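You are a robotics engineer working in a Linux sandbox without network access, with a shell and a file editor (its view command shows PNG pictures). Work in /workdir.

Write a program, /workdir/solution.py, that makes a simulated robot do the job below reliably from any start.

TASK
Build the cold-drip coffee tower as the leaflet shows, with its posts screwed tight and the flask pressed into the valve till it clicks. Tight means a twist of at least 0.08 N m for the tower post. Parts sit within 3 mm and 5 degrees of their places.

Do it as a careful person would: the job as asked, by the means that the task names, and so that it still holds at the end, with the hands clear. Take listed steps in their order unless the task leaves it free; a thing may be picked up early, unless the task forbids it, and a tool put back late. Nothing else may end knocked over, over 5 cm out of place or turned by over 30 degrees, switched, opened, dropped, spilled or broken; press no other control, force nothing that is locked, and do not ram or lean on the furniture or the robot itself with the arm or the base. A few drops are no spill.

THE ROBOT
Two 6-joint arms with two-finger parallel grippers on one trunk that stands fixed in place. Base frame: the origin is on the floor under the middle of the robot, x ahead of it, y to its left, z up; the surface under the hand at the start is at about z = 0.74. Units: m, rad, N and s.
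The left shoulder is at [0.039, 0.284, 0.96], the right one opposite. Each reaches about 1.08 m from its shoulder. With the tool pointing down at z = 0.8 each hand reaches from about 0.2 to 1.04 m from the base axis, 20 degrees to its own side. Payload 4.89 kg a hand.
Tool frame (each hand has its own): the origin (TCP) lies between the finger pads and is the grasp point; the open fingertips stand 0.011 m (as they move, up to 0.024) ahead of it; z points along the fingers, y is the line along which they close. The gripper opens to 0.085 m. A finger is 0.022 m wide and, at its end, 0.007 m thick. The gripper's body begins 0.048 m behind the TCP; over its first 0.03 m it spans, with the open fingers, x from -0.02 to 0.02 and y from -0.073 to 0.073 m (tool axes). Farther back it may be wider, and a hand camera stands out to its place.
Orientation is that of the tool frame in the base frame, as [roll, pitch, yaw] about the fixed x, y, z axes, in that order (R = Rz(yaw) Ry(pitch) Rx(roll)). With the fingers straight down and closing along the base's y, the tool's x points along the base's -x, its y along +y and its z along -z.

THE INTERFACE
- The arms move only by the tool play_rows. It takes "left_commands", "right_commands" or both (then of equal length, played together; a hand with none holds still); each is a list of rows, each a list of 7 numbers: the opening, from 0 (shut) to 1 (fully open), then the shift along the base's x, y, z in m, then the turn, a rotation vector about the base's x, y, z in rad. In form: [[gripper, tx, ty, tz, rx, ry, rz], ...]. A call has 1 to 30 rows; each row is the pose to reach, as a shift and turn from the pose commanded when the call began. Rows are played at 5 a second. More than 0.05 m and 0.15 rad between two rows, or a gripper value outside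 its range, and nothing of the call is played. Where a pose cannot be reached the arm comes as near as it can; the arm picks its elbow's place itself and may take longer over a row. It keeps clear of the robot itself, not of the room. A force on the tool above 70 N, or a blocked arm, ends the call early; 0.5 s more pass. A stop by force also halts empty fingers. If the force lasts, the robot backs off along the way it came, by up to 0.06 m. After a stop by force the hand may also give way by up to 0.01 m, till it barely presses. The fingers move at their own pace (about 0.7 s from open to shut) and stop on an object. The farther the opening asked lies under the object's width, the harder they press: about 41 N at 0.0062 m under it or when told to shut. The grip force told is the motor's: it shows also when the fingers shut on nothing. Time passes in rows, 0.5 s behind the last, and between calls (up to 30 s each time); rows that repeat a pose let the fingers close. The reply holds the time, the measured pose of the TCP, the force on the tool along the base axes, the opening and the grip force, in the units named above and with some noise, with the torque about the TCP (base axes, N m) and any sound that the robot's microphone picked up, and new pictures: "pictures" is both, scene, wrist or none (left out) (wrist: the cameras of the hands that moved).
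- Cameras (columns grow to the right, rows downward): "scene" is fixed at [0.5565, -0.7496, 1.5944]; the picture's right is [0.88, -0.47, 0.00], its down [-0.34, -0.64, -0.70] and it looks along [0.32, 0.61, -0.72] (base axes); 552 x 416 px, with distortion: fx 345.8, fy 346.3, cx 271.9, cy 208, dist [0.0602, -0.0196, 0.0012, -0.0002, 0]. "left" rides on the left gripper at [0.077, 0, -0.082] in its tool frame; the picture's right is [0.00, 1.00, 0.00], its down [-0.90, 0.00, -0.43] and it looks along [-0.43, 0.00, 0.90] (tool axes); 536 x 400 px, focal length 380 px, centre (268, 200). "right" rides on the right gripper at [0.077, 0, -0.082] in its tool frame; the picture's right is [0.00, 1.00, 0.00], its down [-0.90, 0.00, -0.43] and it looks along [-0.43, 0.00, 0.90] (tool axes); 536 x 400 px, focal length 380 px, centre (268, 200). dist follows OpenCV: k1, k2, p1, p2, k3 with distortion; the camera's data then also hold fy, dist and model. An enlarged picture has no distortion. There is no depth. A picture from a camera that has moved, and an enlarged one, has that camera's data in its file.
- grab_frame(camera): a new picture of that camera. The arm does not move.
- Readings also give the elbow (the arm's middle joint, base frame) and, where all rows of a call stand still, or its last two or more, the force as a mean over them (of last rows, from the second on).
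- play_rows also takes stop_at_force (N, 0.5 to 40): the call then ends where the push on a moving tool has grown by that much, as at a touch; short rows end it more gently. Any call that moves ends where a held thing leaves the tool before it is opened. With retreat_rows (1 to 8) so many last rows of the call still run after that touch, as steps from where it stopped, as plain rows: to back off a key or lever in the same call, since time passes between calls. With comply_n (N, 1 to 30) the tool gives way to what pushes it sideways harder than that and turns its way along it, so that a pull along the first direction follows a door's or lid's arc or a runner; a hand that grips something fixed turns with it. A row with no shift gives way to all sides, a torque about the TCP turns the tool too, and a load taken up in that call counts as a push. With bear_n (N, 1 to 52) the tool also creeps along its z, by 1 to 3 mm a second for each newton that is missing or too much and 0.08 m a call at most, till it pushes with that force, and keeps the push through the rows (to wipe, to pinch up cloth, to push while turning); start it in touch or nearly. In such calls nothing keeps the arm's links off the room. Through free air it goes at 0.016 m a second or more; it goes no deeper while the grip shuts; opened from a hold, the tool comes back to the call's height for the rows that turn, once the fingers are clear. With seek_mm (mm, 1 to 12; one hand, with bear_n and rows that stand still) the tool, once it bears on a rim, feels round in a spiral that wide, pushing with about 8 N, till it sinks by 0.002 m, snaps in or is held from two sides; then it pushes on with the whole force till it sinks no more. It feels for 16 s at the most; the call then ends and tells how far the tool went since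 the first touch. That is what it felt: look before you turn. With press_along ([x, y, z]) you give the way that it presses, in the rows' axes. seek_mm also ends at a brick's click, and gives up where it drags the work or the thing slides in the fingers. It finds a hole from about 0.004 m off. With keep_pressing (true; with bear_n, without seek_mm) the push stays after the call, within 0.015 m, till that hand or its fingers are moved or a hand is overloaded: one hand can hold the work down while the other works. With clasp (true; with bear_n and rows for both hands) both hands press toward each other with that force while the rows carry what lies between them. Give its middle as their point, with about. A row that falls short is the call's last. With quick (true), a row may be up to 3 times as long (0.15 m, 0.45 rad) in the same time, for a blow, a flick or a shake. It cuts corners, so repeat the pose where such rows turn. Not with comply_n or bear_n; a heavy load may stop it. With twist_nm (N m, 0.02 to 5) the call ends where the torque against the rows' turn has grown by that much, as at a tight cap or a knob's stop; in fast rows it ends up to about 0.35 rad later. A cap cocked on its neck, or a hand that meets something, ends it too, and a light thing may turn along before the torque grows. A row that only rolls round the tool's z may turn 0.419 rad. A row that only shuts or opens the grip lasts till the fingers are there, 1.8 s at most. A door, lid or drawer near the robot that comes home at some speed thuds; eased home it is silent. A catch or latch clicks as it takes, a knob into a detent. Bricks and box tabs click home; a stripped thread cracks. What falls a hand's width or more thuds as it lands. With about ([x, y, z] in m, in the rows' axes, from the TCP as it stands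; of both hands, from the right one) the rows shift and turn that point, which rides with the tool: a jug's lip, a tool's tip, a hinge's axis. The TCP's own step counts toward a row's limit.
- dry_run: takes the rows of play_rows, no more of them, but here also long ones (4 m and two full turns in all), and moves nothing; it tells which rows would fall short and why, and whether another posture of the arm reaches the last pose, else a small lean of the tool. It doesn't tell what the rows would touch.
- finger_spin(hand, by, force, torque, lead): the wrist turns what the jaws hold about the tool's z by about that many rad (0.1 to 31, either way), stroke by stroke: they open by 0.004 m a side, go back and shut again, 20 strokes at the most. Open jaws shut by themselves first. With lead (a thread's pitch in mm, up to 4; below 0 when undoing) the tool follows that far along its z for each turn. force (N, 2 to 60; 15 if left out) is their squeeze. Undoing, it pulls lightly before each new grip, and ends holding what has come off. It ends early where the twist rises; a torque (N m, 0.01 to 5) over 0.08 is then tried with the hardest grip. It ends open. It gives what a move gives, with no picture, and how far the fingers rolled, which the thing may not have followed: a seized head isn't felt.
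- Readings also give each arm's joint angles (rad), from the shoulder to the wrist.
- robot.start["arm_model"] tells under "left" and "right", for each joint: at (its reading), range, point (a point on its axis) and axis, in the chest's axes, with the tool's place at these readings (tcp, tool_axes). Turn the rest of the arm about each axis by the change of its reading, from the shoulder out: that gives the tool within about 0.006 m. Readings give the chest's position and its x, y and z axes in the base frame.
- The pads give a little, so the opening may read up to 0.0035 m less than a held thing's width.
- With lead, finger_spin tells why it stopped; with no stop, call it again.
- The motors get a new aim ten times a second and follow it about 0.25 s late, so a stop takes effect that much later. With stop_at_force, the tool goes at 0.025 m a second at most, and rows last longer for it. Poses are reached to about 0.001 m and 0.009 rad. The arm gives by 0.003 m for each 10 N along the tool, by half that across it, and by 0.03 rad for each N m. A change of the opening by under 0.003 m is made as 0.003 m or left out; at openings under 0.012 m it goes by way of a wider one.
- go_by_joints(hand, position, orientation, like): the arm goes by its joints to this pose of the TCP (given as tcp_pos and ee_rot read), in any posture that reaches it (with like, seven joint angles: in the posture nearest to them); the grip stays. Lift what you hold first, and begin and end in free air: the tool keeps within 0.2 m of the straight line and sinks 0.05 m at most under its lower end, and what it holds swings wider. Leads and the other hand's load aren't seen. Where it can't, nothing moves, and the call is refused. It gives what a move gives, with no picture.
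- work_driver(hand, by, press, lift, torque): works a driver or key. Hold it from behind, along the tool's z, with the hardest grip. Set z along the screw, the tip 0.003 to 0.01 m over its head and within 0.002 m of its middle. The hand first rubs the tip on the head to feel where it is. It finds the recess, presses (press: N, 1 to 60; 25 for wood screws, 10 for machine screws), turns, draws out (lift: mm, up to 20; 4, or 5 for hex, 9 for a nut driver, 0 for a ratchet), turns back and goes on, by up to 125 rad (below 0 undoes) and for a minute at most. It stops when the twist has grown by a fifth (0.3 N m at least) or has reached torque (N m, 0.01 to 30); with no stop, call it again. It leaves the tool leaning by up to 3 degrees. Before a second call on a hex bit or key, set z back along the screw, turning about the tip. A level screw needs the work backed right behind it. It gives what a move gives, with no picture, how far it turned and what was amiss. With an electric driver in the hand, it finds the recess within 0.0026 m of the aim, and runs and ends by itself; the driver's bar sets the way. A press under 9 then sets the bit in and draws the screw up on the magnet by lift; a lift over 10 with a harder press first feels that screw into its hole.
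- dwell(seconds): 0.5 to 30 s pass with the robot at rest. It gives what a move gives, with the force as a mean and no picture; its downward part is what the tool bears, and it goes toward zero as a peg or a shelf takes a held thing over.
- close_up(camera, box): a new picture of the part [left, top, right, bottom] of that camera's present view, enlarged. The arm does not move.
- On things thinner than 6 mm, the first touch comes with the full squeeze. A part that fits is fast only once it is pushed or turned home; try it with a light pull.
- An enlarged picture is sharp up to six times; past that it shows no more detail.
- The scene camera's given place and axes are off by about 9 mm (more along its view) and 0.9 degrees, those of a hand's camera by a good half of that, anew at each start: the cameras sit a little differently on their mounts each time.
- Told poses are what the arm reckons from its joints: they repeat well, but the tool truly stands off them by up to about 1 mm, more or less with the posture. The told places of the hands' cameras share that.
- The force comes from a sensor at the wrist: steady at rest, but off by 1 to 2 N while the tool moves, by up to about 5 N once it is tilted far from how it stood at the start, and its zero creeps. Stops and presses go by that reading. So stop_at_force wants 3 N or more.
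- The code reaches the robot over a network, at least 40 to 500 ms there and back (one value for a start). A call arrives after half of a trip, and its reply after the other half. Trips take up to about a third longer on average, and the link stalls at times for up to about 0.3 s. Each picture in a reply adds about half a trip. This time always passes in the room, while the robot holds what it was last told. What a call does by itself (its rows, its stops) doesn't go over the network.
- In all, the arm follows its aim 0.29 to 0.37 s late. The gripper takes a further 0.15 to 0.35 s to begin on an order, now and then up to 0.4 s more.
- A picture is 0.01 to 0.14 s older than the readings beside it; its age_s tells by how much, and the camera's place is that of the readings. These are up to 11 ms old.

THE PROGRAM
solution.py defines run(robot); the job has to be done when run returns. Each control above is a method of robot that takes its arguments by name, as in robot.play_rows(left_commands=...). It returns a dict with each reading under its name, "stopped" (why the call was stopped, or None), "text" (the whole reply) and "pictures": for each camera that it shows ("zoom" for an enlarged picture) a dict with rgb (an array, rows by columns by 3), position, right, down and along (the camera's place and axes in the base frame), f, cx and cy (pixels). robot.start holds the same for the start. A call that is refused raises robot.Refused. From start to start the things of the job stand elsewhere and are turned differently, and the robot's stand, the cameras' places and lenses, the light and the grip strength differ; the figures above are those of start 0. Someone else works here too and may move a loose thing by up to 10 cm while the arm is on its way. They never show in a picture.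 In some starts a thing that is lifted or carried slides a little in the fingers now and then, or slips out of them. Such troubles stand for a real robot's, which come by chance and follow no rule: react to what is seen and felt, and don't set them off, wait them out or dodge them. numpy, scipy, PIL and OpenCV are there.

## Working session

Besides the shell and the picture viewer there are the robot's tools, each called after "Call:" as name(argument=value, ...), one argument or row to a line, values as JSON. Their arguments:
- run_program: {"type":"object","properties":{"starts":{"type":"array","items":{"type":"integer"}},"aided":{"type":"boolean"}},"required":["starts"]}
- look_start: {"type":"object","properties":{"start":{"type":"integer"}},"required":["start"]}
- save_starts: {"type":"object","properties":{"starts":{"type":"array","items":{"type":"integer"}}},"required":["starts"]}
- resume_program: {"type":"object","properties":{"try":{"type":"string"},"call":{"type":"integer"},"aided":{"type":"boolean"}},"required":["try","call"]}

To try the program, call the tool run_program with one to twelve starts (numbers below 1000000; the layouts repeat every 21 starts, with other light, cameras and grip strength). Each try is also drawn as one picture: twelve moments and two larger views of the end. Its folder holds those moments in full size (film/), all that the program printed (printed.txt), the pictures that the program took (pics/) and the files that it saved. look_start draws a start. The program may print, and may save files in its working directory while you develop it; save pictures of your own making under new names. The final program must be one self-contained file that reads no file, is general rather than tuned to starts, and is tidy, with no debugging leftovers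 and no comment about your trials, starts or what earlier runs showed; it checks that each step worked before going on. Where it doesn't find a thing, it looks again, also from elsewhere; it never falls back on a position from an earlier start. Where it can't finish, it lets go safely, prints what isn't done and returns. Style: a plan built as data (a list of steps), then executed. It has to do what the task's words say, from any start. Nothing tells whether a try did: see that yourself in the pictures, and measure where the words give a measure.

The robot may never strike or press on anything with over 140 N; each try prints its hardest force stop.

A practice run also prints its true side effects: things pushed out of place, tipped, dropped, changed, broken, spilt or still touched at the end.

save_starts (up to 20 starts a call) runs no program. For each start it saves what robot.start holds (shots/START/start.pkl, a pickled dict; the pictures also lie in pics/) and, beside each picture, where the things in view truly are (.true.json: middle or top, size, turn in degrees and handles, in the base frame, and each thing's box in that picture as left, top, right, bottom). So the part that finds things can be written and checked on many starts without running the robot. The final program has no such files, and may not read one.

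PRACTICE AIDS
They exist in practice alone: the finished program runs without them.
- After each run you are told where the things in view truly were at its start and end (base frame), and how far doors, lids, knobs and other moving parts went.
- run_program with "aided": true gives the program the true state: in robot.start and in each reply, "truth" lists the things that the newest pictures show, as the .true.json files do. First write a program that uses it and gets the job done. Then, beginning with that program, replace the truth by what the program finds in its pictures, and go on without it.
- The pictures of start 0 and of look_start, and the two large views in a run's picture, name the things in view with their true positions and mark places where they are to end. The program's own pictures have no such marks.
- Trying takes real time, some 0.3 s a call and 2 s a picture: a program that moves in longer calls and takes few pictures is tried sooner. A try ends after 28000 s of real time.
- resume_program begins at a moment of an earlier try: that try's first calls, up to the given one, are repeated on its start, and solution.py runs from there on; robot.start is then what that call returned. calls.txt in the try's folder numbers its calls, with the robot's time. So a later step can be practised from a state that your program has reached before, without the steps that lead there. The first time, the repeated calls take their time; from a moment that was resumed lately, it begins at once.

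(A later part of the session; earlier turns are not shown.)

```bash
cd /workdir; cat src/i*
```

```text
# ---------------------------------------------------------------- building

LEAD, THREAD_DEPTH, FEWEST_RADIANS = 1.25, 3.5 * MM, 15
TIGHT, WIDE, EASY = 0.14, 0.07, 2.5
PRESSES = (34, 44, 52, 56, 56)
RECESS_FLOOR, FINGER_CORNER = TABLE + 0.018, np.array([0.011, 0.007])
# Ways of fitting the tower: each stage has the spread of the shift and of the turn, and its reaches in pixels.
BARELY_MOVED = [(0.0004, 0.004, (4, 2))]
MOVED = [(0.01, FIRM, (12, 6)), (0.01, 0.1, (3, 2))]
TURNED = [(0.01, FIRM, (12, 6)), (0.01, 0.1, (8, 4, 2))]


@dataclass(eq=False)
class Step:
    """A part goes onto another, with its lowest point so high above the other's. The last stretch is inside."""
    words: str
    action: object
    part: Kind = None
    onto: Kind = None
    height: float = 0
    inside: float = 0
    corner: int = None


def bearers(bench, step):
    """The built parts that take the step's part."""
    things = [thing for thing in bench.all(step.onto) if thing.state == 'built']
    if step.onto is POST:
        base = bench.all(BASE)[0].pose
        things.sort(key=lambda post: (bearing(base.inverse().place(post.pose.p)) + 1) % (2 * np.pi))
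        return things if step.corner is None else things[step.corner:step.corner + 1]
    return things


def goal(bench, step):
    things = bearers(bench, step)
    middle = np.mean([thing.pose.p for thing in things], 0)
    frame = Pose(middle + step.height * MM * UP, yawed(bearing(things[0].pose.p - middle)))
    if step.part is POST:
        return frame.shifted(HOLE_CIRCLE * MM * level(things[0].pose.yaw + THIRDS[step.corner]))
    return frame


def near_goal(bench, step, thing):
    return bool(bearers(bench, step)) and norm((thing.pose.p - goal(bench, step).p)[:2]) < 0.04


def tower_stop(bench, step, thing):
    return Stop(bench, thing, goal(bench, step), False, step.inside * MM)


def next_part(bench, step):
    """A part for the step. Of several, one that has fallen comes first, then one that the others don't hem in."""
    return min((thing for thing in bench.all(step.part) if thing.state != 'built'),
               key=lambda thing: (thing.pose.tilt < 0.2, thing.pose.p[1] + thing.pose.p[0] / 2))


def foresee(bench, site, plan):
    """For each step that fits a part: the step, its part and the bench as it will be by then."""
    copies = {thing: Thing(thing.kind, thing.pose, thing.state) for thing in bench.things}
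    later = replace(bench, things=list(copies.values()))
    base = later.all(BASE)[0]
    base.pose, base.state = Pose(site, base.pose.R), 'built'
    for step in plan:
        if step.onto:
            part = next_part(later, step)
            yield step, next(thing for thing in copies if copies[thing] is part), later, part
            part.pose, part.state = goal(later, step), 'built'


def direct_move(bench, step, thing):
    return plan_move(Stop(bench, thing, thing.pose, True), tower_stop(bench, step, thing))


def plan_relay(bench, thing, site, later, part, step, direct=None):
    """A move to a free spot from which the part goes into the tower by its step, if that beats the direct move."""
    start, end = Stop(bench, thing, thing.pose, True), tower_stop(later, step, part)
    best, least, tilt = None, direct.cost if direct else np.inf, leaving_tilt(thing)
    if least < EASY or not plan_move(start, start):
        return None
    for count, pose in enumerate(free_spots(bench, thing, site, tilt)):
        rest = Pose(np.r_[pose.place(thing.kind.middle)[:2], TABLE]) if tilt == TIPPING else pose
        onward = plan_move(Stop(later, part, rest, True), end)
        move = onward and plan_move(start, Stop(bench, thing, pose, False))
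        if move and move.cost + onward.cost < least:
            best, least = move, move.cost + onward.cost
        if (best or count > 7) and least < 4 + 0.3 * count:
            break
    return best


def probe_offsets(spread):
    """Shifts at which a part is tried: none, then rings of that spacing."""
    rings = [(1, 6)] if spread == 0.001 else [(1, 6), (2, 12)] if spread else []
    return [np.zeros(3)] + [ring * spread * level(2 * np.pi * k / count) for ring, count in rings for k in range(count)]


class Builder(Hands):
    def __init__(self, robot, plan):
        super().__init__(robot)
        self.plan, self.done, self.tower_in_doubt = [replace(step) for step in plan], {}, False

    @property
    def base(self):
        return self.bench.all(BASE)[0]

    def undone(self):
        return [step for step in self.plan if step not in self.done]

    def tower(self):
        return [thing for thing in self.bench.things if thing.state == 'built']

    def survey(self, step):
        bench, views = self.bench, []
        for arm in self.arms.values():
            arm.shift(Pose(np.r_[arm.pose.p[:2], max(SAFE_HEIGHT, arm.pose.p[2])], arm.pose.R), 0.04)
        bench.things = []
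        for arm in self.arms.values():
            views += self.tour(arm, survey_poses(arm.side))
        for arm, other in permutations(self.arms.values()):
            if other.dazzled:
                views += self.tour(arm, poses_across(arm.side))
        bench.map_table(views)
        bench.take_stock(views)
        bench.calibrate(views)
        for place in [(x, y, TABLE) for y in (-0.3, 0.0, 0.4) for x in (0.65, 0.9)]:
            if bench.missing():
                views.append(self.look_at(np.array(place), 0.5))
                bench.map_table(views)
                bench.take_stock(views)
        if set(bench.missing()) - {BLOCK}:
            raise Trouble('not in view: ' + ', '.join(kind.name for kind in bench.missing()))
        for arm in reversed(self.arms.values()):
            views += self.circle_base(arm)
        bench.calibrate(views)
        bench.refit(views)
        bench.calibrate(views)
        bench.map_table(views)
        audit(self)  # DEV

    def tour(self, arm, poses):
        for pose in poses:
            self.travel(arm, pose)
            yield arm.look()

    def circle_base(self, arm):
        """Views of the base from near and far with the wrist rolled, which tell how the camera sits."""
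        top, views = self.base.pose.p + BASE.height * UP, []
        tilts, headings = combinations(np.arange(0, 0.8, 0.1), np.arange(-0.9, 1, 0.3))
        leans = yawed(bearing(top - shoulder(arm.side)) + headings) @ pitched(tilts) @ FINGERS_DOWN
        for distance, roll in ((0.3, 2), (0.3, 0), (0.3, -2), (0.13, -2), (0.13, 0), (0.13, 2)):
            tools = backed(Pose(top, leans @ yawed(roll * SIDES[arm.side])), distance)
            cost = awkwardness(self.space(arm), [tools]) + tilts + 0.1 * np.abs(headings)
            if cost.min() < 2:
                self.travel(arm, tools[cost.argmin()])
                views.append(arm.look())
        return views

    def find_lost(self):
        if self.tower_in_doubt:
            self.find_tower()
        for _ in self.bench.things:
            for thing in self.bench.lost()[:1]:
                self.find_again(thing)

    def move_tower(self, base_pose):
        change = Pose(base_pose.p, yawed(base_pose.yaw - self.base.pose.yaw)) @ Pose(-self.base.pose.p)
        for thing in self.tower():
            thing.pose = change @ thing.pose

    def fit_tower(self, views, stages):
        """How well all that is built fits the views as one body, and the base's pose in that fit."""
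        ghosts = {thing: replace(thing) for thing in self.tower()}
        for shift, yaw, reaches in stages:
            body = Body(list(ghosts.values()), [shift, shift, FIRM, FIRM, FIRM, yaw], Pose(ghosts[self.base].pose.p))
            fit([body], views, self.bench.present(*ghosts), reaches)
        say('  tower', (ghosts[self.base].pose.p - self.base.pose.p)[:2] / MM, np.degrees(wrapped(ghosts[self.base].pose.yaw - self.base.pose.yaw)), 'support', body.support, body.marks)  # DEV
        stages is MOVED or show(views[-1], list(ghosts.values()), self.bench.present(*ghosts))  # DEV
        return body, ghosts[self.base].pose

    def sight_tower(self, view, stages=BARELY_MOVED):
        """Follows the tower, if the picture shows enough of it. A larger move counts only if it fits much better."""
        fits = [self.fit_tower([view], way) for way in (stages, MOVED)]
        body, pose = fits[int(fits[1][0].support > fits[0][0].support + 0.15)]
        if body.marks >= 35 and body.found:
            self.move_tower(pose)
        elif body.marks >= 70 and self.base not in self.just_found:
            self.tower_in_doubt = True
            raise Trouble('the tower is not where it was')

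    def find_tower(self):
        """Finds the base again, and its heading by the posts. While it is bare, its site is chosen anew."""
        tower, base, before, views = self.tower(), self.base, self.base.pose, []
        for _ in range(3):
            views.append(self.look_at(base.middle, 0.55, (0.0, 0.2, 0.4), views))
        others = self.bench.present(*tower)
        found = Search(BASE, views, others).best(stances(BASE), self.bench.is_possible)
        if not found:
            raise Trouble('the tower is nowhere in view')
        self.move_tower(alike(base, found.pose))
        posts = [base.pose.inverse() @ thing.pose for thing in tower if thing.kind is POST]
        if posts:
            search, poses = Search(POST, views, others), Pose(base.pose.p, before.R).spun(np.linspace(-1.04, 1.04, 150))
            self.move_tower(poses[gaussian_filter1d(sum(search.evidence(poses @ post)[0] for post in posts), 2).argmax()])
            self.move_tower(self.fit_tower(views, TURNED[1:])[1])
        self.tower_in_doubt = False
        self.just_found.add(base)
        if tower == [base] and norm(base.pose.p - before.p) > 0.01:
            base.state = 'loose'
            raise Trouble('the base has been moved')

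    def relay(self, thing, move):
        self.set_down(self.take(thing, move), move.end)

    def next_relay(self, site):
        """The next part to put aside, being in the base's way or out of reach once the tower stands, and its move."""
        hemmed_in = None
        for step, thing, later, part in foresee(self.bench, site, self.plan):
            in_the_way = crowding(self.bench, thing, site[None])[0] > 0
            direct = None if in_the_way and thing.kind is not POST else direct_move(later, step, part)
            move = plan_relay(self.bench, thing, site, later, part, step, direct)
            if move:
                return thing, move
            if in_the_way and not direct:
                hemmed_in = thing
        if hemmed_in:
            raise Trouble('no way to put the %s aside' % hemmed_in.kind.name)
        return None

    def place_base(self, step):
        """Clears a site that both arms reach, and slides the base there."""
        base, site = self.base, choose_site(self.bench)
        say('site', site, 'from', base.pose.p)  # DEV
        for _ in range(20):
            self.find_lost()
            relay = self.next_relay(site)
            if relay:
                self.relay(*relay)
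            elif norm(site - base.pose.p) > 0.008:
                self.slide_base(base, site)
            else:
                base.state = 'built'
                return base
        raise Trouble('the base did not get to its site')

    def plan_slide(self, site, way):
        """The arm that best draws the base to the site, and its tool's pose at the floor of the recess."""
        start, options = self.base.pose.p, []
        tilts, headings, rolls = combinations(np.arange(7) / 10, np.arange(-4, 5) * 0.3, np.arange(12) * np.pi / 6)
        tips = np.linspace(start + 0.014 * way, site + 0.026 * way, 5) + (RECESS_FLOOR - TABLE) * UP
        tips = np.vstack([tips, tips[[0, -1]] + STANDOFF * UP])
        for arm in self.arms.values():
            turns = yawed(bearing(start - shoulder(arm.side)) + headings) @ pitched(tilts) @ FINGERS_DOWN @ yawed(rolls)
            lines = [backed(Pose(tip, turns), fingertip(0)) for tip in tips]
            cost = awkwardness(Space(arm.side, self.bench.drums(self.base), hand_spheres(0)), lines)
            options.append((arm, lines[0], cost + 2 * tilts + 0.3 * np.abs(np.sin(rolls))))
        return cheapest(options, 'the base is out of reach')

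    def slide_base(self, base, site):
        """Draws the base along by its recess, with the fingers shut."""
        way = (site - base.pose.p) / norm(site - base.pose.p)
        arm, tool = self.plan_slide(site, way)
        arm.opening, before = 0.0, base.pose.p
        self.travel(arm, tool.shifted(STANDOFF * UP))
        self.locate(base, arm)
        tool = tool.shifted(base.pose.p - before + np.abs(tool.R[2, :2]) @ FINGER_CORNER * UP)
        arm.shift(tool.shifted(0.02 * UP))
        arm.way_out = tool.shifted(STANDOFF * UP)
        if not arm.feel(tool.shifted(-0.01 * UP), 4, 0.002) or arm.pose.p[2] > tool.p[2] + 0.0035:
            base.state = 'lost'
            raise Trouble('the fingers did not find the recess')
        say('recess at', (arm.pose.p - tool.p) / MM, arm.side, 'tilt', np.degrees(np.pi - tool.tilt))  # DEV
        whole = site - base.pose.p + 0.012 * way
        count = int(norm(whole) / 0.004) + 1
        for rows in np.array_split(np.arange(count), count // 30 + 1):
            arm.rows(np.outer(rows - rows[0] + 1, [*whole / count, 0, 0, 0]), bear_n=15, press_along=[0, 0, -1])
        base.pose, arm.way_out = Pose(site, base.pose.R), arm.pose.shifted(STANDOFF * UP)
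        self.leave(arm)
        if not self.bench.search(base, [self.look_at(site, 0.33, (0.0, 0.2))]):
            base.state = 'lost'
        say('base now', (base.pose.p - site) / MM)  # DEV

    def fit_part(self, step):
        """Seats a part in the tower, unless it has slipped right into its place."""
        for thing in self.bench.all(step.part):
            if thing.state == 'askew':
                self.uncover(step)
                self.find_again(thing)
            elif self.has_slipped_in(thing, step):
                return thing
        arm = self.bring(step)
        thing = arm.load
        self.let_go(arm)
        if not self.confirm(thing, step, [self.look(arm)]):
            raise Trouble('the %s did not stay in its place' % thing.kind.name)
        return thing

    def has_slipped_in(self, thing, step):
        return thing.state == 'lost' and near_goal(self.bench, step, thing) and self.confirm(thing, step, [])

    def bring(self, step):
        """Takes the step's part to its place, and gives the arm that holds it there."""
        arm = self.fetch(step)
        self.seat(arm, step, self.carry(arm, tower_stop(self.bench, step, arm.load))[1])
        return arm

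    def fetch(self, step):
        """Takes the step's part in a grip that suits its place, by way of free spots if it has to be gripped anew."""
        for _ in range(4):
            self.find_lost()
            thing = next_part(self.bench, step)
            direct = direct_move(self.bench, step, thing)
            if self.put_aside(thing, step, direct):
                continue
            if direct:
                return self.take(thing, direct)
            if not self.make_room(thing):
                break
        if norm((thing.middle - self.base.pose.p)[:2]) < BASE.radius:
            self.dig_out(thing)
        thing.state = 'lost'
        raise Trouble('no grip takes the %s to its place' % thing.kind.name)

    def put_aside(self, thing, step, direct=None):
        """Moves a part to a free spot, if there is one that beats the direct move, and tells whether it did."""
        move = plan_relay(self.bench, thing, self.base.pose.p, self.bench, thing, step, direct)
        if move:
            self.relay(thing, move)
        return bool(move)

    def make_room(self, thing):
        """Puts aside a loose part that stands close to this one, and tells whether there was one."""
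        ends = thing.pose.place([0 * UP, thing.kind.height * UP])
        return self.clear_away(lambda other: other is not thing and other.kind is not POST
                               and self.bench.gaps(ends[0], ends[1:], other)[0] < 0.08)

    def clear_away(self, is_in_the_way):
        """Puts aside one of the loose parts that are in the way, and tells whether it did."""
        for step, thing, later, part in foresee(self.bench, self.base.pose.p, self.undone()):
            move = is_in_the_way(thing) and plan_relay(self.bench, thing, self.base.pose.p, later, part, step)
            if move:
                self.relay(thing, move)
                return True
        return False

    def dig_out(self, thing):
        """Takes the tower down till a part that has fallen on its base can be put aside."""
        for step in [step for step in self.plan[::-1] if step in self.done and step.onto]:
            if step.part is POST or not self.put_aside(self.done[step], step):
                return
            self.forget_undone()
            thing.state = 'lost'
            self.find_lost()
            if self.clear_away(lambda other: other is thing):
                return

    def uncover(self, step):
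        """Takes the parts of the later steps off the tower again."""
        for later in self.plan[:self.plan.index(step):-1]:
            self.find_lost()
            for thing in self.bench.all(later.part) if later.onto else ():
                if near_goal(self.bench, later, thing) and not self.put_aside(thing, later):
                    raise Trouble('no way to take the %s off' % thing.kind.name)
            self.forget_undone()

    def aim_at(self, arm, step, view=None):
        """Looks at the load and the tower, and sets the load right above its place."""
        if not view:
            view = self.look(arm)
            self.check_hold(arm, view)
        if arm.imprint.is_lost:
            raise Trouble('the %s has turned in the fingers' % step.part.name)
        self.sight_tower(view)
        things = bearers(self.bench, step)
        place = goal(self.bench, step)
        if step.onto is not BASE:
            ghosts = [Thing(thing.kind, thing.pose) for thing in things]
            body = fit([Body(ghosts, STANDING, Pose(place.p))], [view], self.bench.present(*things), (3, 2))
            say('  bearer', (ghosts[0].pose.p - things[0].pose.p)[:2] / MM, 'merit', body.merit, body.marks)  # DEV
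            show(view, ghosts, self.bench.present(*things))  # DEV
            place = place.shifted((ghosts[0].pose.p - things[0].pose.p).clip(-0.0015, 0.0015) * (body.merit > 0.5))
        above = arm.holding_at(Pose(np.r_[place.p[:2], arm.load.pose.p[2]], place.R))
        self.check_way(arm, [above, arm.holding_at(place)])
        arm.shift(above)
        arm.way_out = Pose(np.r_[arm.aim.p[:2], arm.way_out.p[2]], arm.aim.R)
        return place

    def seat(self, arm, step, view):
        """Aims, from near by in the end, and feels the load into its place. After a miss it looks again."""
        hover = step.inside * MM + 0.05
        for spread in (0, 0.001, 0.0015, 0.0025):
            place, view = self.aim_at(arm, step, view), None
            if arm.load.pose.p[2] - place.p[2] > hover + 0.05:
                if arm.feel(arm.holding_at(place.shifted(hover * UP)), 6):
                    raise Trouble('the hand met the tower')
                place = self.aim_at(arm, step)
            if step.part is POST:
                self.gauge(arm, place)
            if any(self.lower(arm, place.shifted(offset), step) for offset in probe_offsets(spread)):
                return
            self.withdraw(arm, place.p[2] + hover)
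        self.tower_in_doubt = True
        raise Trouble('the %s does not go into its place' % step.part.name)

    def gauge(self, arm, place):
        """Touches the base beside the hole with the post, which tells how far it reaches below the fingers."""
        base = self.base.pose
        spot = Pose(base.p + 0.85 * (place.p - base.p) * [1, 1, 0] + BASE.height * UP)
        arm.shift(arm.holding_at(Pose(np.r_[spot.p[:2], arm.load.pose.p[2]])))
        if not arm.feel(arm.holding_at(spot.shifted(0.006 * UP))):
            if not arm.feel(arm.holding_at(spot.shifted(-0.03 * UP)), 4, 0.002):
                raise Trouble('the post does not reach the base')
        say('  gauge', (arm.load.pose.p - spot.p) / MM)  # DEV
        arm.hold = arm.hold.shifted((spot.p - arm.load.pose.p)[2] * arm.pose.R[2])
        arm.nudge(0.003 * UP)

    def lower(self, arm, place, step):
        """Lowers the load over this place and gives way to sideways pushes. Tells whether it went all the way.

        Only a post is felt down to its seat. Other parts stop a hair short of it, which leaves the tower at rest."""
        def height():
            return arm.load.pose.p[2] - place.p[2]
        inside, last = step.inside * MM, -0.005 if step.part is POST else 0.001
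        slack = min(0.003, inside / 2) + 0.008 * (step.part is FLASK)
        arm.nudge((arm.holding_at(place).p - arm.aim.p) * [1, 1, 0])
        free, blocks = arm.force, 0
        for _ in range(24):
            before = height()
            end, stride = (inside + 0.004, 0.005) if before > inside + 0.008 else (last, np.clip(inside / 6, 0.002, 0.005))
            if not arm.feel(arm.aim.shifted((end - before) * UP), 4, stride):
                say('  lower', False, (arm.load.pose.p - place.p) / MM, 'push', arm.force - free)  # DEV
                if end == last:
                    return True
                continue
            arm.nudge(-0.001 * UP)
            push = arm.force - free
            say('  lower', True, (arm.load.pose.p - place.p) / MM, 'push', push)  # DEV
            blocked = push[2] > (1 if height() < slack else 2) or before - height() < 0.0005
            if height() < (slack if blocked else last + 0.001):
                arm.nudge(0.0007 * UP)
                return True
            if blocked and height() > inside + 0.005:
                raise Trouble('the hand met the tower')
            sideways = push * [1, 1, 0]
            blocks += blocked
            on_posts = step.part.sides and height() < inside - 0.006
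            if blocks > (10 if on_posts else 3) or blocked and not on_posts and norm(sideways) < 1.2:
                break
            if norm(sideways) > 1.2:
                arm.nudge(0.0015 * blocked * UP + sideways * (0.0007 / norm(sideways) if blocked else 0.00015))
            if blocked and on_posts:
                arm.wiggle(min(0.001 + 0.0004 * blocks, 0.003), GIVE * (push[2] - 4))
        arm.nudge(0.005 * UP)
        return False

    def press_flask(self, step):
        """Seats the flask and presses it home."""
        (flask,), (valve,), views = self.bench.all(FLASK), self.bench.all(VALVE), []
        if not flask.clicked:
            if self.has_slipped_in(flask, step):
                flask.state = 'loose'
            arm = self.bring(step)
            self.press(arm)
            self.let_go(arm)
            views.append(self.look(arm))
        self.confirm(valve, self.join(flask, valve, step), views)
        self.forget_undone()

    def press(self, arm):
        """Presses the load down, harder each time, till it clicks. The push is kept upright as it grows."""
        free = arm.force
        for force in PRESSES:
            if not arm.load.clicked:
                upright = 0.0001 * (arm.force - free) * [1, 1, 0]
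                arm.shift(arm.aim.shifted(upright - GIVE * (force - arm.force[2]) * UP), 0.003)
                say('  press', arm.load.pose.p, arm.force, arm.width / MM, arm.reply.get('heard'))  # DEV
        arm.shift(arm.aim.shifted(GIVE * max(arm.force[2], 0) * UP), 0.01)
        say('  eased', arm.load.pose.p, arm.force)  # DEV
        if not arm.load.clicked:
            raise Trouble('the flask did not click')

    def join(self, flask, valve, pressing):
        """From the click on, the flask and the valve are one part, which has the valve's step. Gives that step."""
        self.bench.things.remove(flask)
        valve.kind, pressing.part, pressing.onto, self.done[pressing] = DRIPPER, None, None, None
        for step in self.plan:
            if step.onto is FLASK:
                step.onto, step.height = DRIPPER, step.height + pressing.height
        step = next(step for step in self.plan if step.part is VALVE)
        step.part = DRIPPER
        return step

    def confirm(self, thing, step, views):
        """Tells whether a part is in its place, from the side too if the given view doesn't show that."""
        thing.state = 'loose'
        for count in range(4):
            if count == len(views):
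                point = goal(self.bench, step).place(thing.kind.middle)
                views.append(self.look_at(point, 0.3, (0.6, 0.9) if count % 2 else (0.4, 0.7), views))
                self.sight_tower(views[-1])
            thing.pose = alike(thing, goal(self.bench, step))
            ghost = Thing(thing.kind, thing.pose)
            body = fit([Body([ghost], STANDING, Pose(thing.pose.p))], views[-1:], self.bench.present(thing), (5, 3, 2))
            say('confirm', thing.kind.name, (ghost.pose.p - thing.pose.p) / MM, 'merit', body.merit, body.support, body.marks)  # DEV
            show(views[-1], [ghost], self.bench.present(thing))  # DEV
            coloured = body.found or 'glass' in thing.kind.probes
            if coloured and body.merit > 0.4 and norm(ghost.pose.p - thing.pose.p) < 0.004:
                thing.state = 'built'
                return True
        thing.state = 'lost'
        return False

    def inspect(self, step):
        """Looks from two sides whether a part that others cover still sits in its place, neither raised nor leaning."""
        thing, views = self.bench.all(step.part)[0], []
        for _ in range(2):
            views.append(self.look_at(thing.middle, 0.3, (1.1, 1.25), views))
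        upright, free = (fit([Body([replace(thing)], spread, Pose(thing.middle))], views, self.bench.present(thing), reaches)
                         for spread, reaches in ((STANDING, (5, 3, 2)), (ANY_WAY, (12, 8, 4, 2))))
        moved = norm(free.things[0].pose.place(thing.kind.skin) - thing.pose.place(thing.kind.skin), axis=1).max()
        say('inspect', upright.merit, upright.marks, free.merit, free.marks, 'moved', moved / MM)  # DEV
        show(views[-1], upright.things, self.bench.present(thing))  # DEV
        if upright.marks >= 25 and (upright.merit < 0.25 or moved > 0.006 and free.merit > upright.merit + 0.15):
            thing.state = 'askew'
            raise Trouble('the %s has left its place' % thing.kind.name)

    def screw_post(self, step):
        """Turns the post by its shaft till the twist rises. A rise before the thread has run in is tried again."""
        post, options = self.done[self.plan[self.plan.index(step) - 1]], []
        tools = (post.pose @ grips(POST)[0].tool).spun(np.arange(24) * np.pi / 12)
        for arm in self.arms.values():
            cost = awkwardness(Space(arm.side, self.bench.drums(), hand_spheres(WIDE)), [tools])
            cost += norm(tools.p - arm.pose.p, axis=1) + 0.05 * norm(turn_of(tools.R @ arm.pose.R.T), axis=1)
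            options.append((arm, tools, cost))
        arm, tool = cheapest(options, 'the post is out of reach')
        arm.set_opening(WIDE)
        self.travel(arm, tool)
        stop, stops, rolled = None, 0, 0
        while rolled < 30 and stops < (1 if rolled > FEWEST_RADIANS else 3):
            stop = arm.call('finger_spin', hand=arm.side, by=31 - rolled, force=25, torque=TIGHT, lead=LEAD)
            stops, rolled = stops + bool(stop), rolled + max(abs(arm.reply['fingers rolled']), 1)
        say('screwed', arm.side, stop, rolled, (arm.pose.p - tool.p) / MM)  # DEV
        arm.set_opening(WIDE)
        if not stop or 'torque' not in stop:
            raise Trouble('the post did not come tight')
        post.pose = post.pose.shifted(-THREAD_DEPTH * UP)
        self.sight_tower(self.look_at(self.base.middle, 0.48, (0.0, 0.2, 0.4)), TURNED)
        return post

    def stand_back(self, step):
        self.park(*self.arms.values())

    def forget_undone(self):
        for step, thing in list(self.done.items()):
            if thing and thing.state != 'built':
                del self.done[step]

    def recover(self):
        """Gets the hands clear, and puts a part that is still held back where it was taken from."""
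        self.forget_undone()
        self.bench.shunned[self.last_grip] += 0.7
        for arm in list(self.arms.values()) * 2:
            if arm.load and arm.width < arm.opening + 0.002:
                arm.load.state, arm.load = 'lost', None
            try:
                if arm.load and arm.way_out:
                    self.withdraw(arm, arm.load.pose.p[2] + arm.way_out.p[2] - arm.pose.p[2])
                self.leave(arm)
                if arm.load:
                    self.put_back(arm)
            except Trouble as trouble:
                print('while getting clear:', trouble)

    def give_up(self):
        """Lowers a part that is still held till it touches, lets go of it, and moves the hands clear."""
        for arm in self.arms.values():
            with suppress(Trouble):
                if arm.load:
                    arm.way_out = arm.aim
                    arm.feel(arm.aim.shifted((TABLE - arm.pose.p[2]) * UP), 3.5)
                    self.let_go(arm)
            with suppress(Trouble):
                self.park(arm)
```

```bash
cd /workdir; cat src/h* src/j*
```

```text
# ---------------------------------------------------------------- looking, taking and leaving

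SAFE_HEIGHT = 1.14
SQUEEZE = 0.009
STANDING = [0.002, 0.002, FIRM, FIRM, FIRM, FIRM]


def parking(side):
    """Out of the other arm's way, with the camera on the table."""
    return Pose(np.array([0.45, 0.55 * SIDES[side], SAFE_HEIGHT]), yawed(-SIDES[side]) @ pitched(0.67) @ FINGERS_DOWN)


def survey_poses(side):
    sign, far = SIDES[side], pitched(0.45) @ FINGERS_DOWN @ yawed(2.6 * SIDES[side])
    return [Pose(np.array([x, y * sign, SAFE_HEIGHT]), R) for x, y, R in (
        (0.6, 0.45, FINGERS_DOWN), (0.6, 0.13, FINGERS_DOWN), (0.82, 0.1, yawed(-0.35 * sign) @ far), (0.84, 0.42, far))]


def poses_across(side):
    """From where one arm surveys the other's half of the table."""
    sign = SIDES[side]
    return [Pose(np.array([x, y * sign, SAFE_HEIGHT]), yawed(-heading * sign) @ pitched(lean) @ FINGERS_DOWN)
            for x, y, heading, lean in ((0.52, -0.2, 1.3, 0.1), (0.63, -0.14, 0.8, 0.1), (0.74, -0.03, 1.4, 0.3))]


def backed(tool, distance):
    return tool.shifted(-distance * tool.axis)


def cheapest(options, complaint):
    """The best arm and tool pose among options of an arm, a stack of poses and their costs."""
    arm, tools, costs = min(options, key=lambda option: option[2].min())
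    if costs.min() > 10:
        raise Trouble(complaint)
    return arm, tools[costs.argmin()]


def between_pads(hold, grip):
    """A part's pose in the tool's frame, once the jaws have centred it and turned it square to their pads."""
    square = Pose(np.zeros(3), swing(hold.R @ grip.tool.R[:, 1], np.eye(3)[1])) @ hold
    return square.shifted([0, -square.place(grip.tool.p)[1], 0])


class Hands:
    """Both arms at the bench. One works while the other is parked."""

    def __init__(self, robot):
        self.arms, self.bench = {side: Arm(robot, side) for side in SIDES}, Bench()
        self.sought, self.just_found, self.last_grip = set(), set(), None

    def space(self, arm, *without):
        spheres = hand_spheres(max(arm.width, arm.opening))
        if arm.load:
            skin = arm.hold.place(arm.load.kind.skin)
            spheres = np.vstack([spheres, np.c_[skin, np.full(len(skin), 0.004)]])
        return Space(arm.side, self.bench.drums(*without), spheres)

    def route(self, arm, goal):
        space = self.space(arm)
        path = find_route(space, arm.aim, goal, arm.load and self.bench.risk(min(arm.aim.p[2], goal.p[2])))
        arm.follow(path, np.clip(0.8 * space.clearance(path)[1:], 0.008, 0.04))

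    def park(self, *arms):
        for arm in arms:
            if norm(arm.pose.p - parking(arm.side).p) > 0.02:
                self.route(arm, parking(arm.side))

    def travel(self, arm, goal):
        self.park(*[other for other in self.arms.values() if other is not arm])
        self.route(arm, goal)

    def check_way(self, arm, poses, *without):
        """Makes sure that the hand has room to go straight through these poses."""
        space = Space(arm.side, self.bench.drums(*without), hand_spheres(arm.width))
        if min(space.clearance(straight(start, end)).min() for start, end in zip([arm.aim] + poses, poses)) < -0.002:
            raise Trouble('no room for the %s hand' % arm.side)

    def leave(self, arm):
        """Goes back out of a tight place by the way it came."""
        if arm.way_out:
            path, arm.way_out = straight(arm.aim, arm.way_out, 0.005), None
            arm.follow(path, np.interp(norm(path.p[1:] - path.p[0], axis=1), [0.01, 0.05], [0.006, 0.02]))

    def withdraw(self, arm, height):
        """Lifts the load to that height, with less force than would lift the tower. If it sticks, it is let go."""
        for _ in range(6):
            if not arm.feel(arm.aim.shifted(max(0.001, height - arm.load.pose.p[2]) * UP), 6):
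                return
            arm.nudge(-0.001 * UP)
            arm.wiggle(0.002, 0)
        thing = arm.load
        self.let_go(arm)
        thing.state = 'lost'
        raise Trouble('the %s is stuck' % thing.kind.name)

    def look(self, arm):
        """Takes a picture, and notes any loose part that has gone from its place."""
        view = arm.look()
        for thing in self.bench.present(*self.sought):
            if thing.state == 'loose' and view.lacks(thing):
                thing.state = 'lost'
                say('gone:', thing.kind.name)  # DEV
        return view

    def look_at(self, point, distance, tilts=(0.0, 0.3, 0.6), unlike=()):
        """Looks at a point, from another side than in the given views."""
        turns = np.array([yawed(heading) @ pitched(tilt) @ FINGERS_DOWN @ yawed(roll) for tilt in tilts
                          for heading in np.arange(16) * np.pi / 8 for roll in np.arange(8) * np.pi / 4])
        cameras = Pose(point - distance * turns[:, :, 2], turns)
        tools, options = cameras @ CAMERA.inverse(), []
        sight_lines = point - np.linspace(0.06, distance, 12)[:, None, None] * cameras.axis
        cost = 20 * np.maximum(0.02 - depth_outside(sight_lines, self.bench.drums()).min(0), 0)
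        cost += sum(6 * np.maximum(cameras.axis @ view.camera.axis - 0.75, 0) for view in unlike)
        cost[tools.p[:, 0] < 0.42] = np.inf
        for arm in self.arms.values():
            arm.opening = FULL_OPENING
            space = self.space(arm)
            total = cost + awkwardness(space, [tools]) + 10 * (space.clearance(tools) < ROOMY) + 4 * arm.dazzled
            total += norm(tools.p - arm.pose.p, axis=1) + 0.1 * norm(turn_of(tools.R @ arm.pose.R.T), axis=1)
            options.append((arm, tools, total))
        arm, tool = cheapest(options, 'no place to look from')
        self.travel(arm, tool)
        return self.look(arm)

    def find_again(self, thing):
        """Looks for a part where it was last, and then all over the table."""
        last = np.r_[thing.middle[:2].clip([0.6, -0.5], [0.95, 0.6]), TABLE]
        places = [np.array([x, y, TABLE]) for x in (0.65, 0.92) for y in (-0.45, -0.15, 0.15, 0.5)]
        views = []
        self.sought.add(thing)
        for place in [last, last] + sorted(places, key=lambda place: norm(place - last)):
            views.append(self.look_at(place, 0.42, unlike=views[-1:]))
            if len(views) > 1 and self.bench.search(thing, views[-6:]) and self.study(thing, views):
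                return
        raise Trouble('the %s is nowhere in view' % thing.kind.name)

    def study(self, thing, views):
        """Adds close views of a part from three sides, and tells whether they bear out how it seems to lie."""
        for _ in range(2):
            seeming, close = Thing(thing.kind, thing.pose), []
            for share, tilts in ((0.5, (0.3, 0.6, 0.8)), (1.5, (0.3, 0.6, 0.8)), (1, (0.0, 0.3, 0.6))):
                point = seeming.pose.place(share * thing.kind.middle)
                close.append(self.look_at(point, 0.2 + thing.kind.height / 3, tilts, close))
            views += close
            thing.state = 'lost'
            if not self.bench.search(thing, close):
                return False
            say('found again', thing.kind.name, thing.middle, 'tilt', np.degrees(thing.pose.tilt), 'moved', norm(thing.middle - seeming.middle) / MM)  # DEV
            verify(self, thing, close)  # DEV
            if norm(thing.middle - seeming.middle) < 0.03:
                break
        self.bench.review(thing, close)
        self.just_found.add(thing)
        return True

    def locate(self, thing, arm):
        """Fits a part in a close view. If it or any other part isn't where it was, the move has to be planned anew."""
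        for other in set(self.arms.values()) - {arm}:
            self.look(other)
        view, near, far = self.look(arm), replace(thing), replace(thing)
        merits = [fit([loose_body(ghost)], [view], self.bench.present(thing), reaches).merit
                  for ghost, reaches in ((near, (4, 2)), (far, (16, 8, 4, 2)))]
        ghost, seen = far if merits[1] > merits[0] + 0.05 else near, max(merits) >= 0.45
        say('locate', thing.kind.name, (ghost.pose.p - thing.pose.p) / MM, 'tilt', np.degrees(thing.pose.tilt), *merits, 'merit', max(merits))  # DEV
        show(view, [ghost], self.bench.present(thing))  # DEV
        if not seen and thing not in self.just_found:
            thing.state = 'lost'
        if self.bench.lost():
            raise Trouble('the %s is not where it was' % self.bench.lost()[0].kind.name)
        if seen:
            shift, thing.pose = norm(ghost.middle - thing.middle), ghost.pose
            if shift > 0.008:
                raise Trouble('the %s has shifted' % thing.kind.name)

    def check_hold(self, arm, view):
        """Takes up any slide or swing of the load since it was last seen, and tells whether it moved far.

        Where the picture can't tell, the load is taken to hang as low as the fingers can hold it."""
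        skin = arm.hold.place(arm.load.kind.skin)
        if not arm.holds_post_by_tip:
            arm.hold = arm.imprint.follow(view) @ arm.hold
        if arm.holds_post_by_tip or arm.imprint.is_lost:
            up = arm.pose.R[2]
            arm.hold = arm.hold.shifted(-max((skin @ up).max() - fingertip(arm.width) * up[2], 0) * up)
        moved = norm(arm.hold.place(arm.load.kind.skin) - skin, axis=1).max()
        say('  hold', arm.imprint.agreement, *(['SLID', moved / MM, 'tilt', np.degrees((arm.pose @ arm.hold).tilt)] if moved > 1e-4 else []))  # DEV
        if moved > 0.004:
            arm.grip = replace(arm.grip, tool=arm.hold.inverse(), as_planned=False)
        arm.load.pose = arm.pose @ arm.hold
        show(view, [arm.load], self.bench.present(arm.load))  # DEV
        return moved > 0.004

    def take(self, thing, move):
        arm, grip = self.arms[move.side], move.grip
        thing.pose, rise, self.last_grip = move.pose, move.start.rise(grip), (move.side, grip)
        say('take', thing.kind.name, arm.side, 'tilt', np.degrees(np.arccos(-grip.tool.R[2, 2])), 'under' if grip.tool.R[2, 0] <= 0 else 'over')  # DEV
        arm.opening, away = grip.width + TAKING_PLAY, rise * move.start.away(thing.pose @ grip.tool)
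        self.travel(arm, (thing.pose @ grip.tool).shifted(away))
        self.locate(thing, arm)
        tool = thing.pose @ grip.tool
        self.check_way(arm, [tool.shifted(away), tool, tool.shifted(rise * UP)], thing)
        arm.way_out = tool.shifted(away)
        arm.shift(arm.way_out)
        if arm.feel(tool, 6):
            thing.state = 'lost'
            raise Trouble('the fingers met something on their way to the %s' % thing.kind.name)
        arm.set_opening(grip.width - SQUEEZE)
        say('  width', arm.width / MM, 'force', arm.force)  # DEV
        if not -0.005 < arm.width - grip.width < 0.002:
            arm.set_opening(grip.width + TAKING_PLAY)
            thing.state = 'lost'
            raise Trouble('the fingers did not close on the %s' % thing.kind.name)
        arm.load, arm.grip, arm.origin, thing.state = thing, grip, thing.pose, 'held'
        arm.hold = between_pads(arm.pose.inverse() @ thing.pose, grip)
        self.learn_hold(arm)
        arm.way_out = arm.aim.shifted(move.start.lift(grip) * UP)
        if move.start.ceiling > TABLE:
            self.withdraw(arm, thing.pose.p[2] + rise)
        self.leave(arm)
        return arm

    def learn_hold(self, arm):
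        """Sees how a part that still stands sits in the fingers, and lets go of it if that isn't as it should be."""
        view, thing, fits = arm.look(), arm.load, []
        for shift in (0, -0.004, 0.004, -0.008, 0.008):
            ghost = Thing(thing.kind, (arm.pose @ arm.hold).shifted(shift * np.cross(arm.pose.R[:, 1], UP)))
            body = fit([Body([ghost], STANDING, Pose(ghost.middle))], [view], self.bench.present(thing), (6, 3, 2))
            fits.append((body.merit, arm.pose.inverse() @ ghost.pose))
        merit, seen = max(fits, key=lambda found: found[0] + 0.1 * (found is fits[0]))
        say('  stands', merit, (seen.p - arm.hold.p) / MM, *['%.2f' % f[0] for f in fits])  # DEV
        show(view, [Thing(thing.kind, arm.pose @ seen)], self.bench.present(thing))  # DEV
        if merit < 0.3 or norm(seen.p - arm.hold.p) > 0.004:
            self.let_go(arm)
            thing.state = 'lost'
            raise Trouble('the %s sat askew in the fingers' % thing.kind.name)
        arm.hold = arm.hold.shifted((seen.p - arm.hold.p) * [1, 0, 1] * (merit > 0.4))
        arm.imprint = Imprint(view, seen, thing.kind)

    def let_go(self, arm):
        thing, arm.load = arm.load, None
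        thing.state = 'loose'
        arm.set_opening(arm.width + LEAVING_PLAY)
        self.leave(arm)

    def carry(self, arm, stop):
        """Takes the load to above a stop, anew if it has slid on the way. Gives its pose there and the last picture."""
        for _ in range(4):
            poses, costs, rolls = stop.options(arm.side, arm.grip)
            if costs.min() == np.inf:
                break
            pose = poses[np.argmin(costs + rolling_cost(rolls - wrist_roll(arm.side, stacked([arm.aim]))))]
            tool = pose @ arm.hold.inverse()
            self.travel(arm, tool.shifted(stop.lift(arm.grip) * UP))
            view = self.look(arm)
            if not self.check_hold(arm, view):
                arm.way_out = tool.shifted(stop.rise(arm.grip) * UP)
                return pose, view
        raise Trouble('the %s has slid too far in the fingers' % arm.load.kind.name)

    def set_down(self, arm, stop):
        """Feels the load down onto the table. If it can't stay as it is left, it has to be looked for."""
        thing, (pose, _) = arm.load, self.carry(arm, stop)
        arm.shift(arm.holding_at(Pose(np.r_[pose.p[:2], thing.pose.p[2]], pose.R)))
        tool = arm.holding_at(pose)
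        if not arm.feel(tool.shifted(0.006 * UP)):
            unsure = arm.holds_post_by_tip or arm.imprint.is_lost
            arm.feel(tool.shifted(-(0.06 if unsure else 0.008) * UP), 3.5, 0.0015)
        say('set down', thing.kind.name, pose.p, np.degrees(pose.tilt), (thing.pose.p - pose.p) / MM)  # DEV
        if thing.pose.p[2] - pose.p[2] > 0.02:
            raise Trouble('the %s met something above the table' % thing.kind.name)
        self.let_go(arm)
        thing.pose = alike(thing, pose)
        if thing.settled(stances(thing.kind, True))[1] > 0.002:
            thing.state = 'lost'

    def put_back(self, arm):
        """Sets the load down where it was taken from, or else on a free spot."""
        thing, site = arm.load, self.bench.all(BASE)[0].pose.p
        spots = (free_spots(self.bench, thing, site, tilt) for tilt in (leaving_tilt(thing), thing.pose.tilt))
        for pose in chain([arm.origin], *spots):
            try:
                return self.set_down(arm, Stop(self.bench, thing, pose, False))
            except Slipped:
                raise
            except Trouble:
                self.leave(arm)
        raise Trouble('no place to put the %s down' % thing.kind.name)

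# ---------------------------------------------------------------- the leaflet's steps

FIT, SCREW = Builder.fit_part, Builder.screw_post
PLAN = [
    Step('find the parts', Builder.survey),
    Step('set the base in its place', Builder.place_base),
    Step('stand the first post in its hole', FIT, POST, BASE, height=20, inside=4, corner=0),
    Step('screw the first post tight', SCREW),
    Step('stand the second post in its hole', FIT, POST, BASE, height=20, inside=4, corner=1),
    Step('screw the second post tight', SCREW),
    Step('stand the third post in its hole', FIT, POST, BASE, height=20, inside=4, corner=2),
    Step('screw the third post tight', SCREW),
    Step('put the carafe in the recess', FIT, CARAFE, BASE, height=18, inside=6),
    Step('put the funnel on the carafe', FIT, FUNNEL, CARAFE, height=92.5, inside=7),
    Step('slide the large holder down the posts', FIT, LARGE_HOLDER, POST, height=134.5, inside=162.5),
    Step('put the cup in the large holder', FIT, CUP, LARGE_HOLDER, height=-3, inside=18),
    Step('lay the spreader in the cup', FIT, SPREADER, CUP, height=73.5, inside=24),
    Step('check the funnel under the cup', Builder.inspect, FUNNEL),
    Step('put the small holder on the posts', FIT, SMALL_HOLDER, POST, height=270, inside=27),
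    Step('cap the first post', FIT, FINIAL, POST, height=285, inside=12, corner=0),
    Step('cap the second post', FIT, FINIAL, POST, height=285, inside=12, corner=1),
    Step('cap the third post', FIT, FINIAL, POST, height=285, inside=12, corner=2),
    Step('put the valve in the small holder', FIT, VALVE, SMALL_HOLDER, height=-9, inside=24),
    Step('check the funnel once more', Builder.inspect, FUNNEL),
    Step('press the flask into the valve till it clicks', Builder.press_flask, FLASK, VALVE, height=31, inside=20),
    Step('put the lid on the flask', FIT, LID, FLASK, height=117, inside=8),
    Step('check the funnel a last time', Builder.inspect, FUNNEL),
    Step('move the hands clear', Builder.stand_back),
]
ATTEMPTS = 7


def run(robot):
    builder, attempts = Builder(robot, PLAN), Counter()
    restore(builder)  # DEV
    while builder.undone() and not any(arm.load for arm in builder.arms.values()):
        step = builder.undone()[0]
        if attempts[step] == ATTEMPTS:
            break
        attempts[step] += 1
        checkpoint(builder, step)  # DEV
        try:
            builder.done[step] = step.action(builder, step)
            builder.just_found.clear()
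            builder.bench.shunned.clear()
        except (Trouble, ValueError, LookupError) as trouble:
            print('%s: %s' % (step.words, trouble))
            say('TROUBLE', trouble, '' if isinstance(trouble, Trouble) else __import__('traceback').format_exc())  # DEV
            builder.recover()
    if builder.undone():
        builder.give_up()
        print('not done:', '; '.join(step.words for step in builder.undone()))
```

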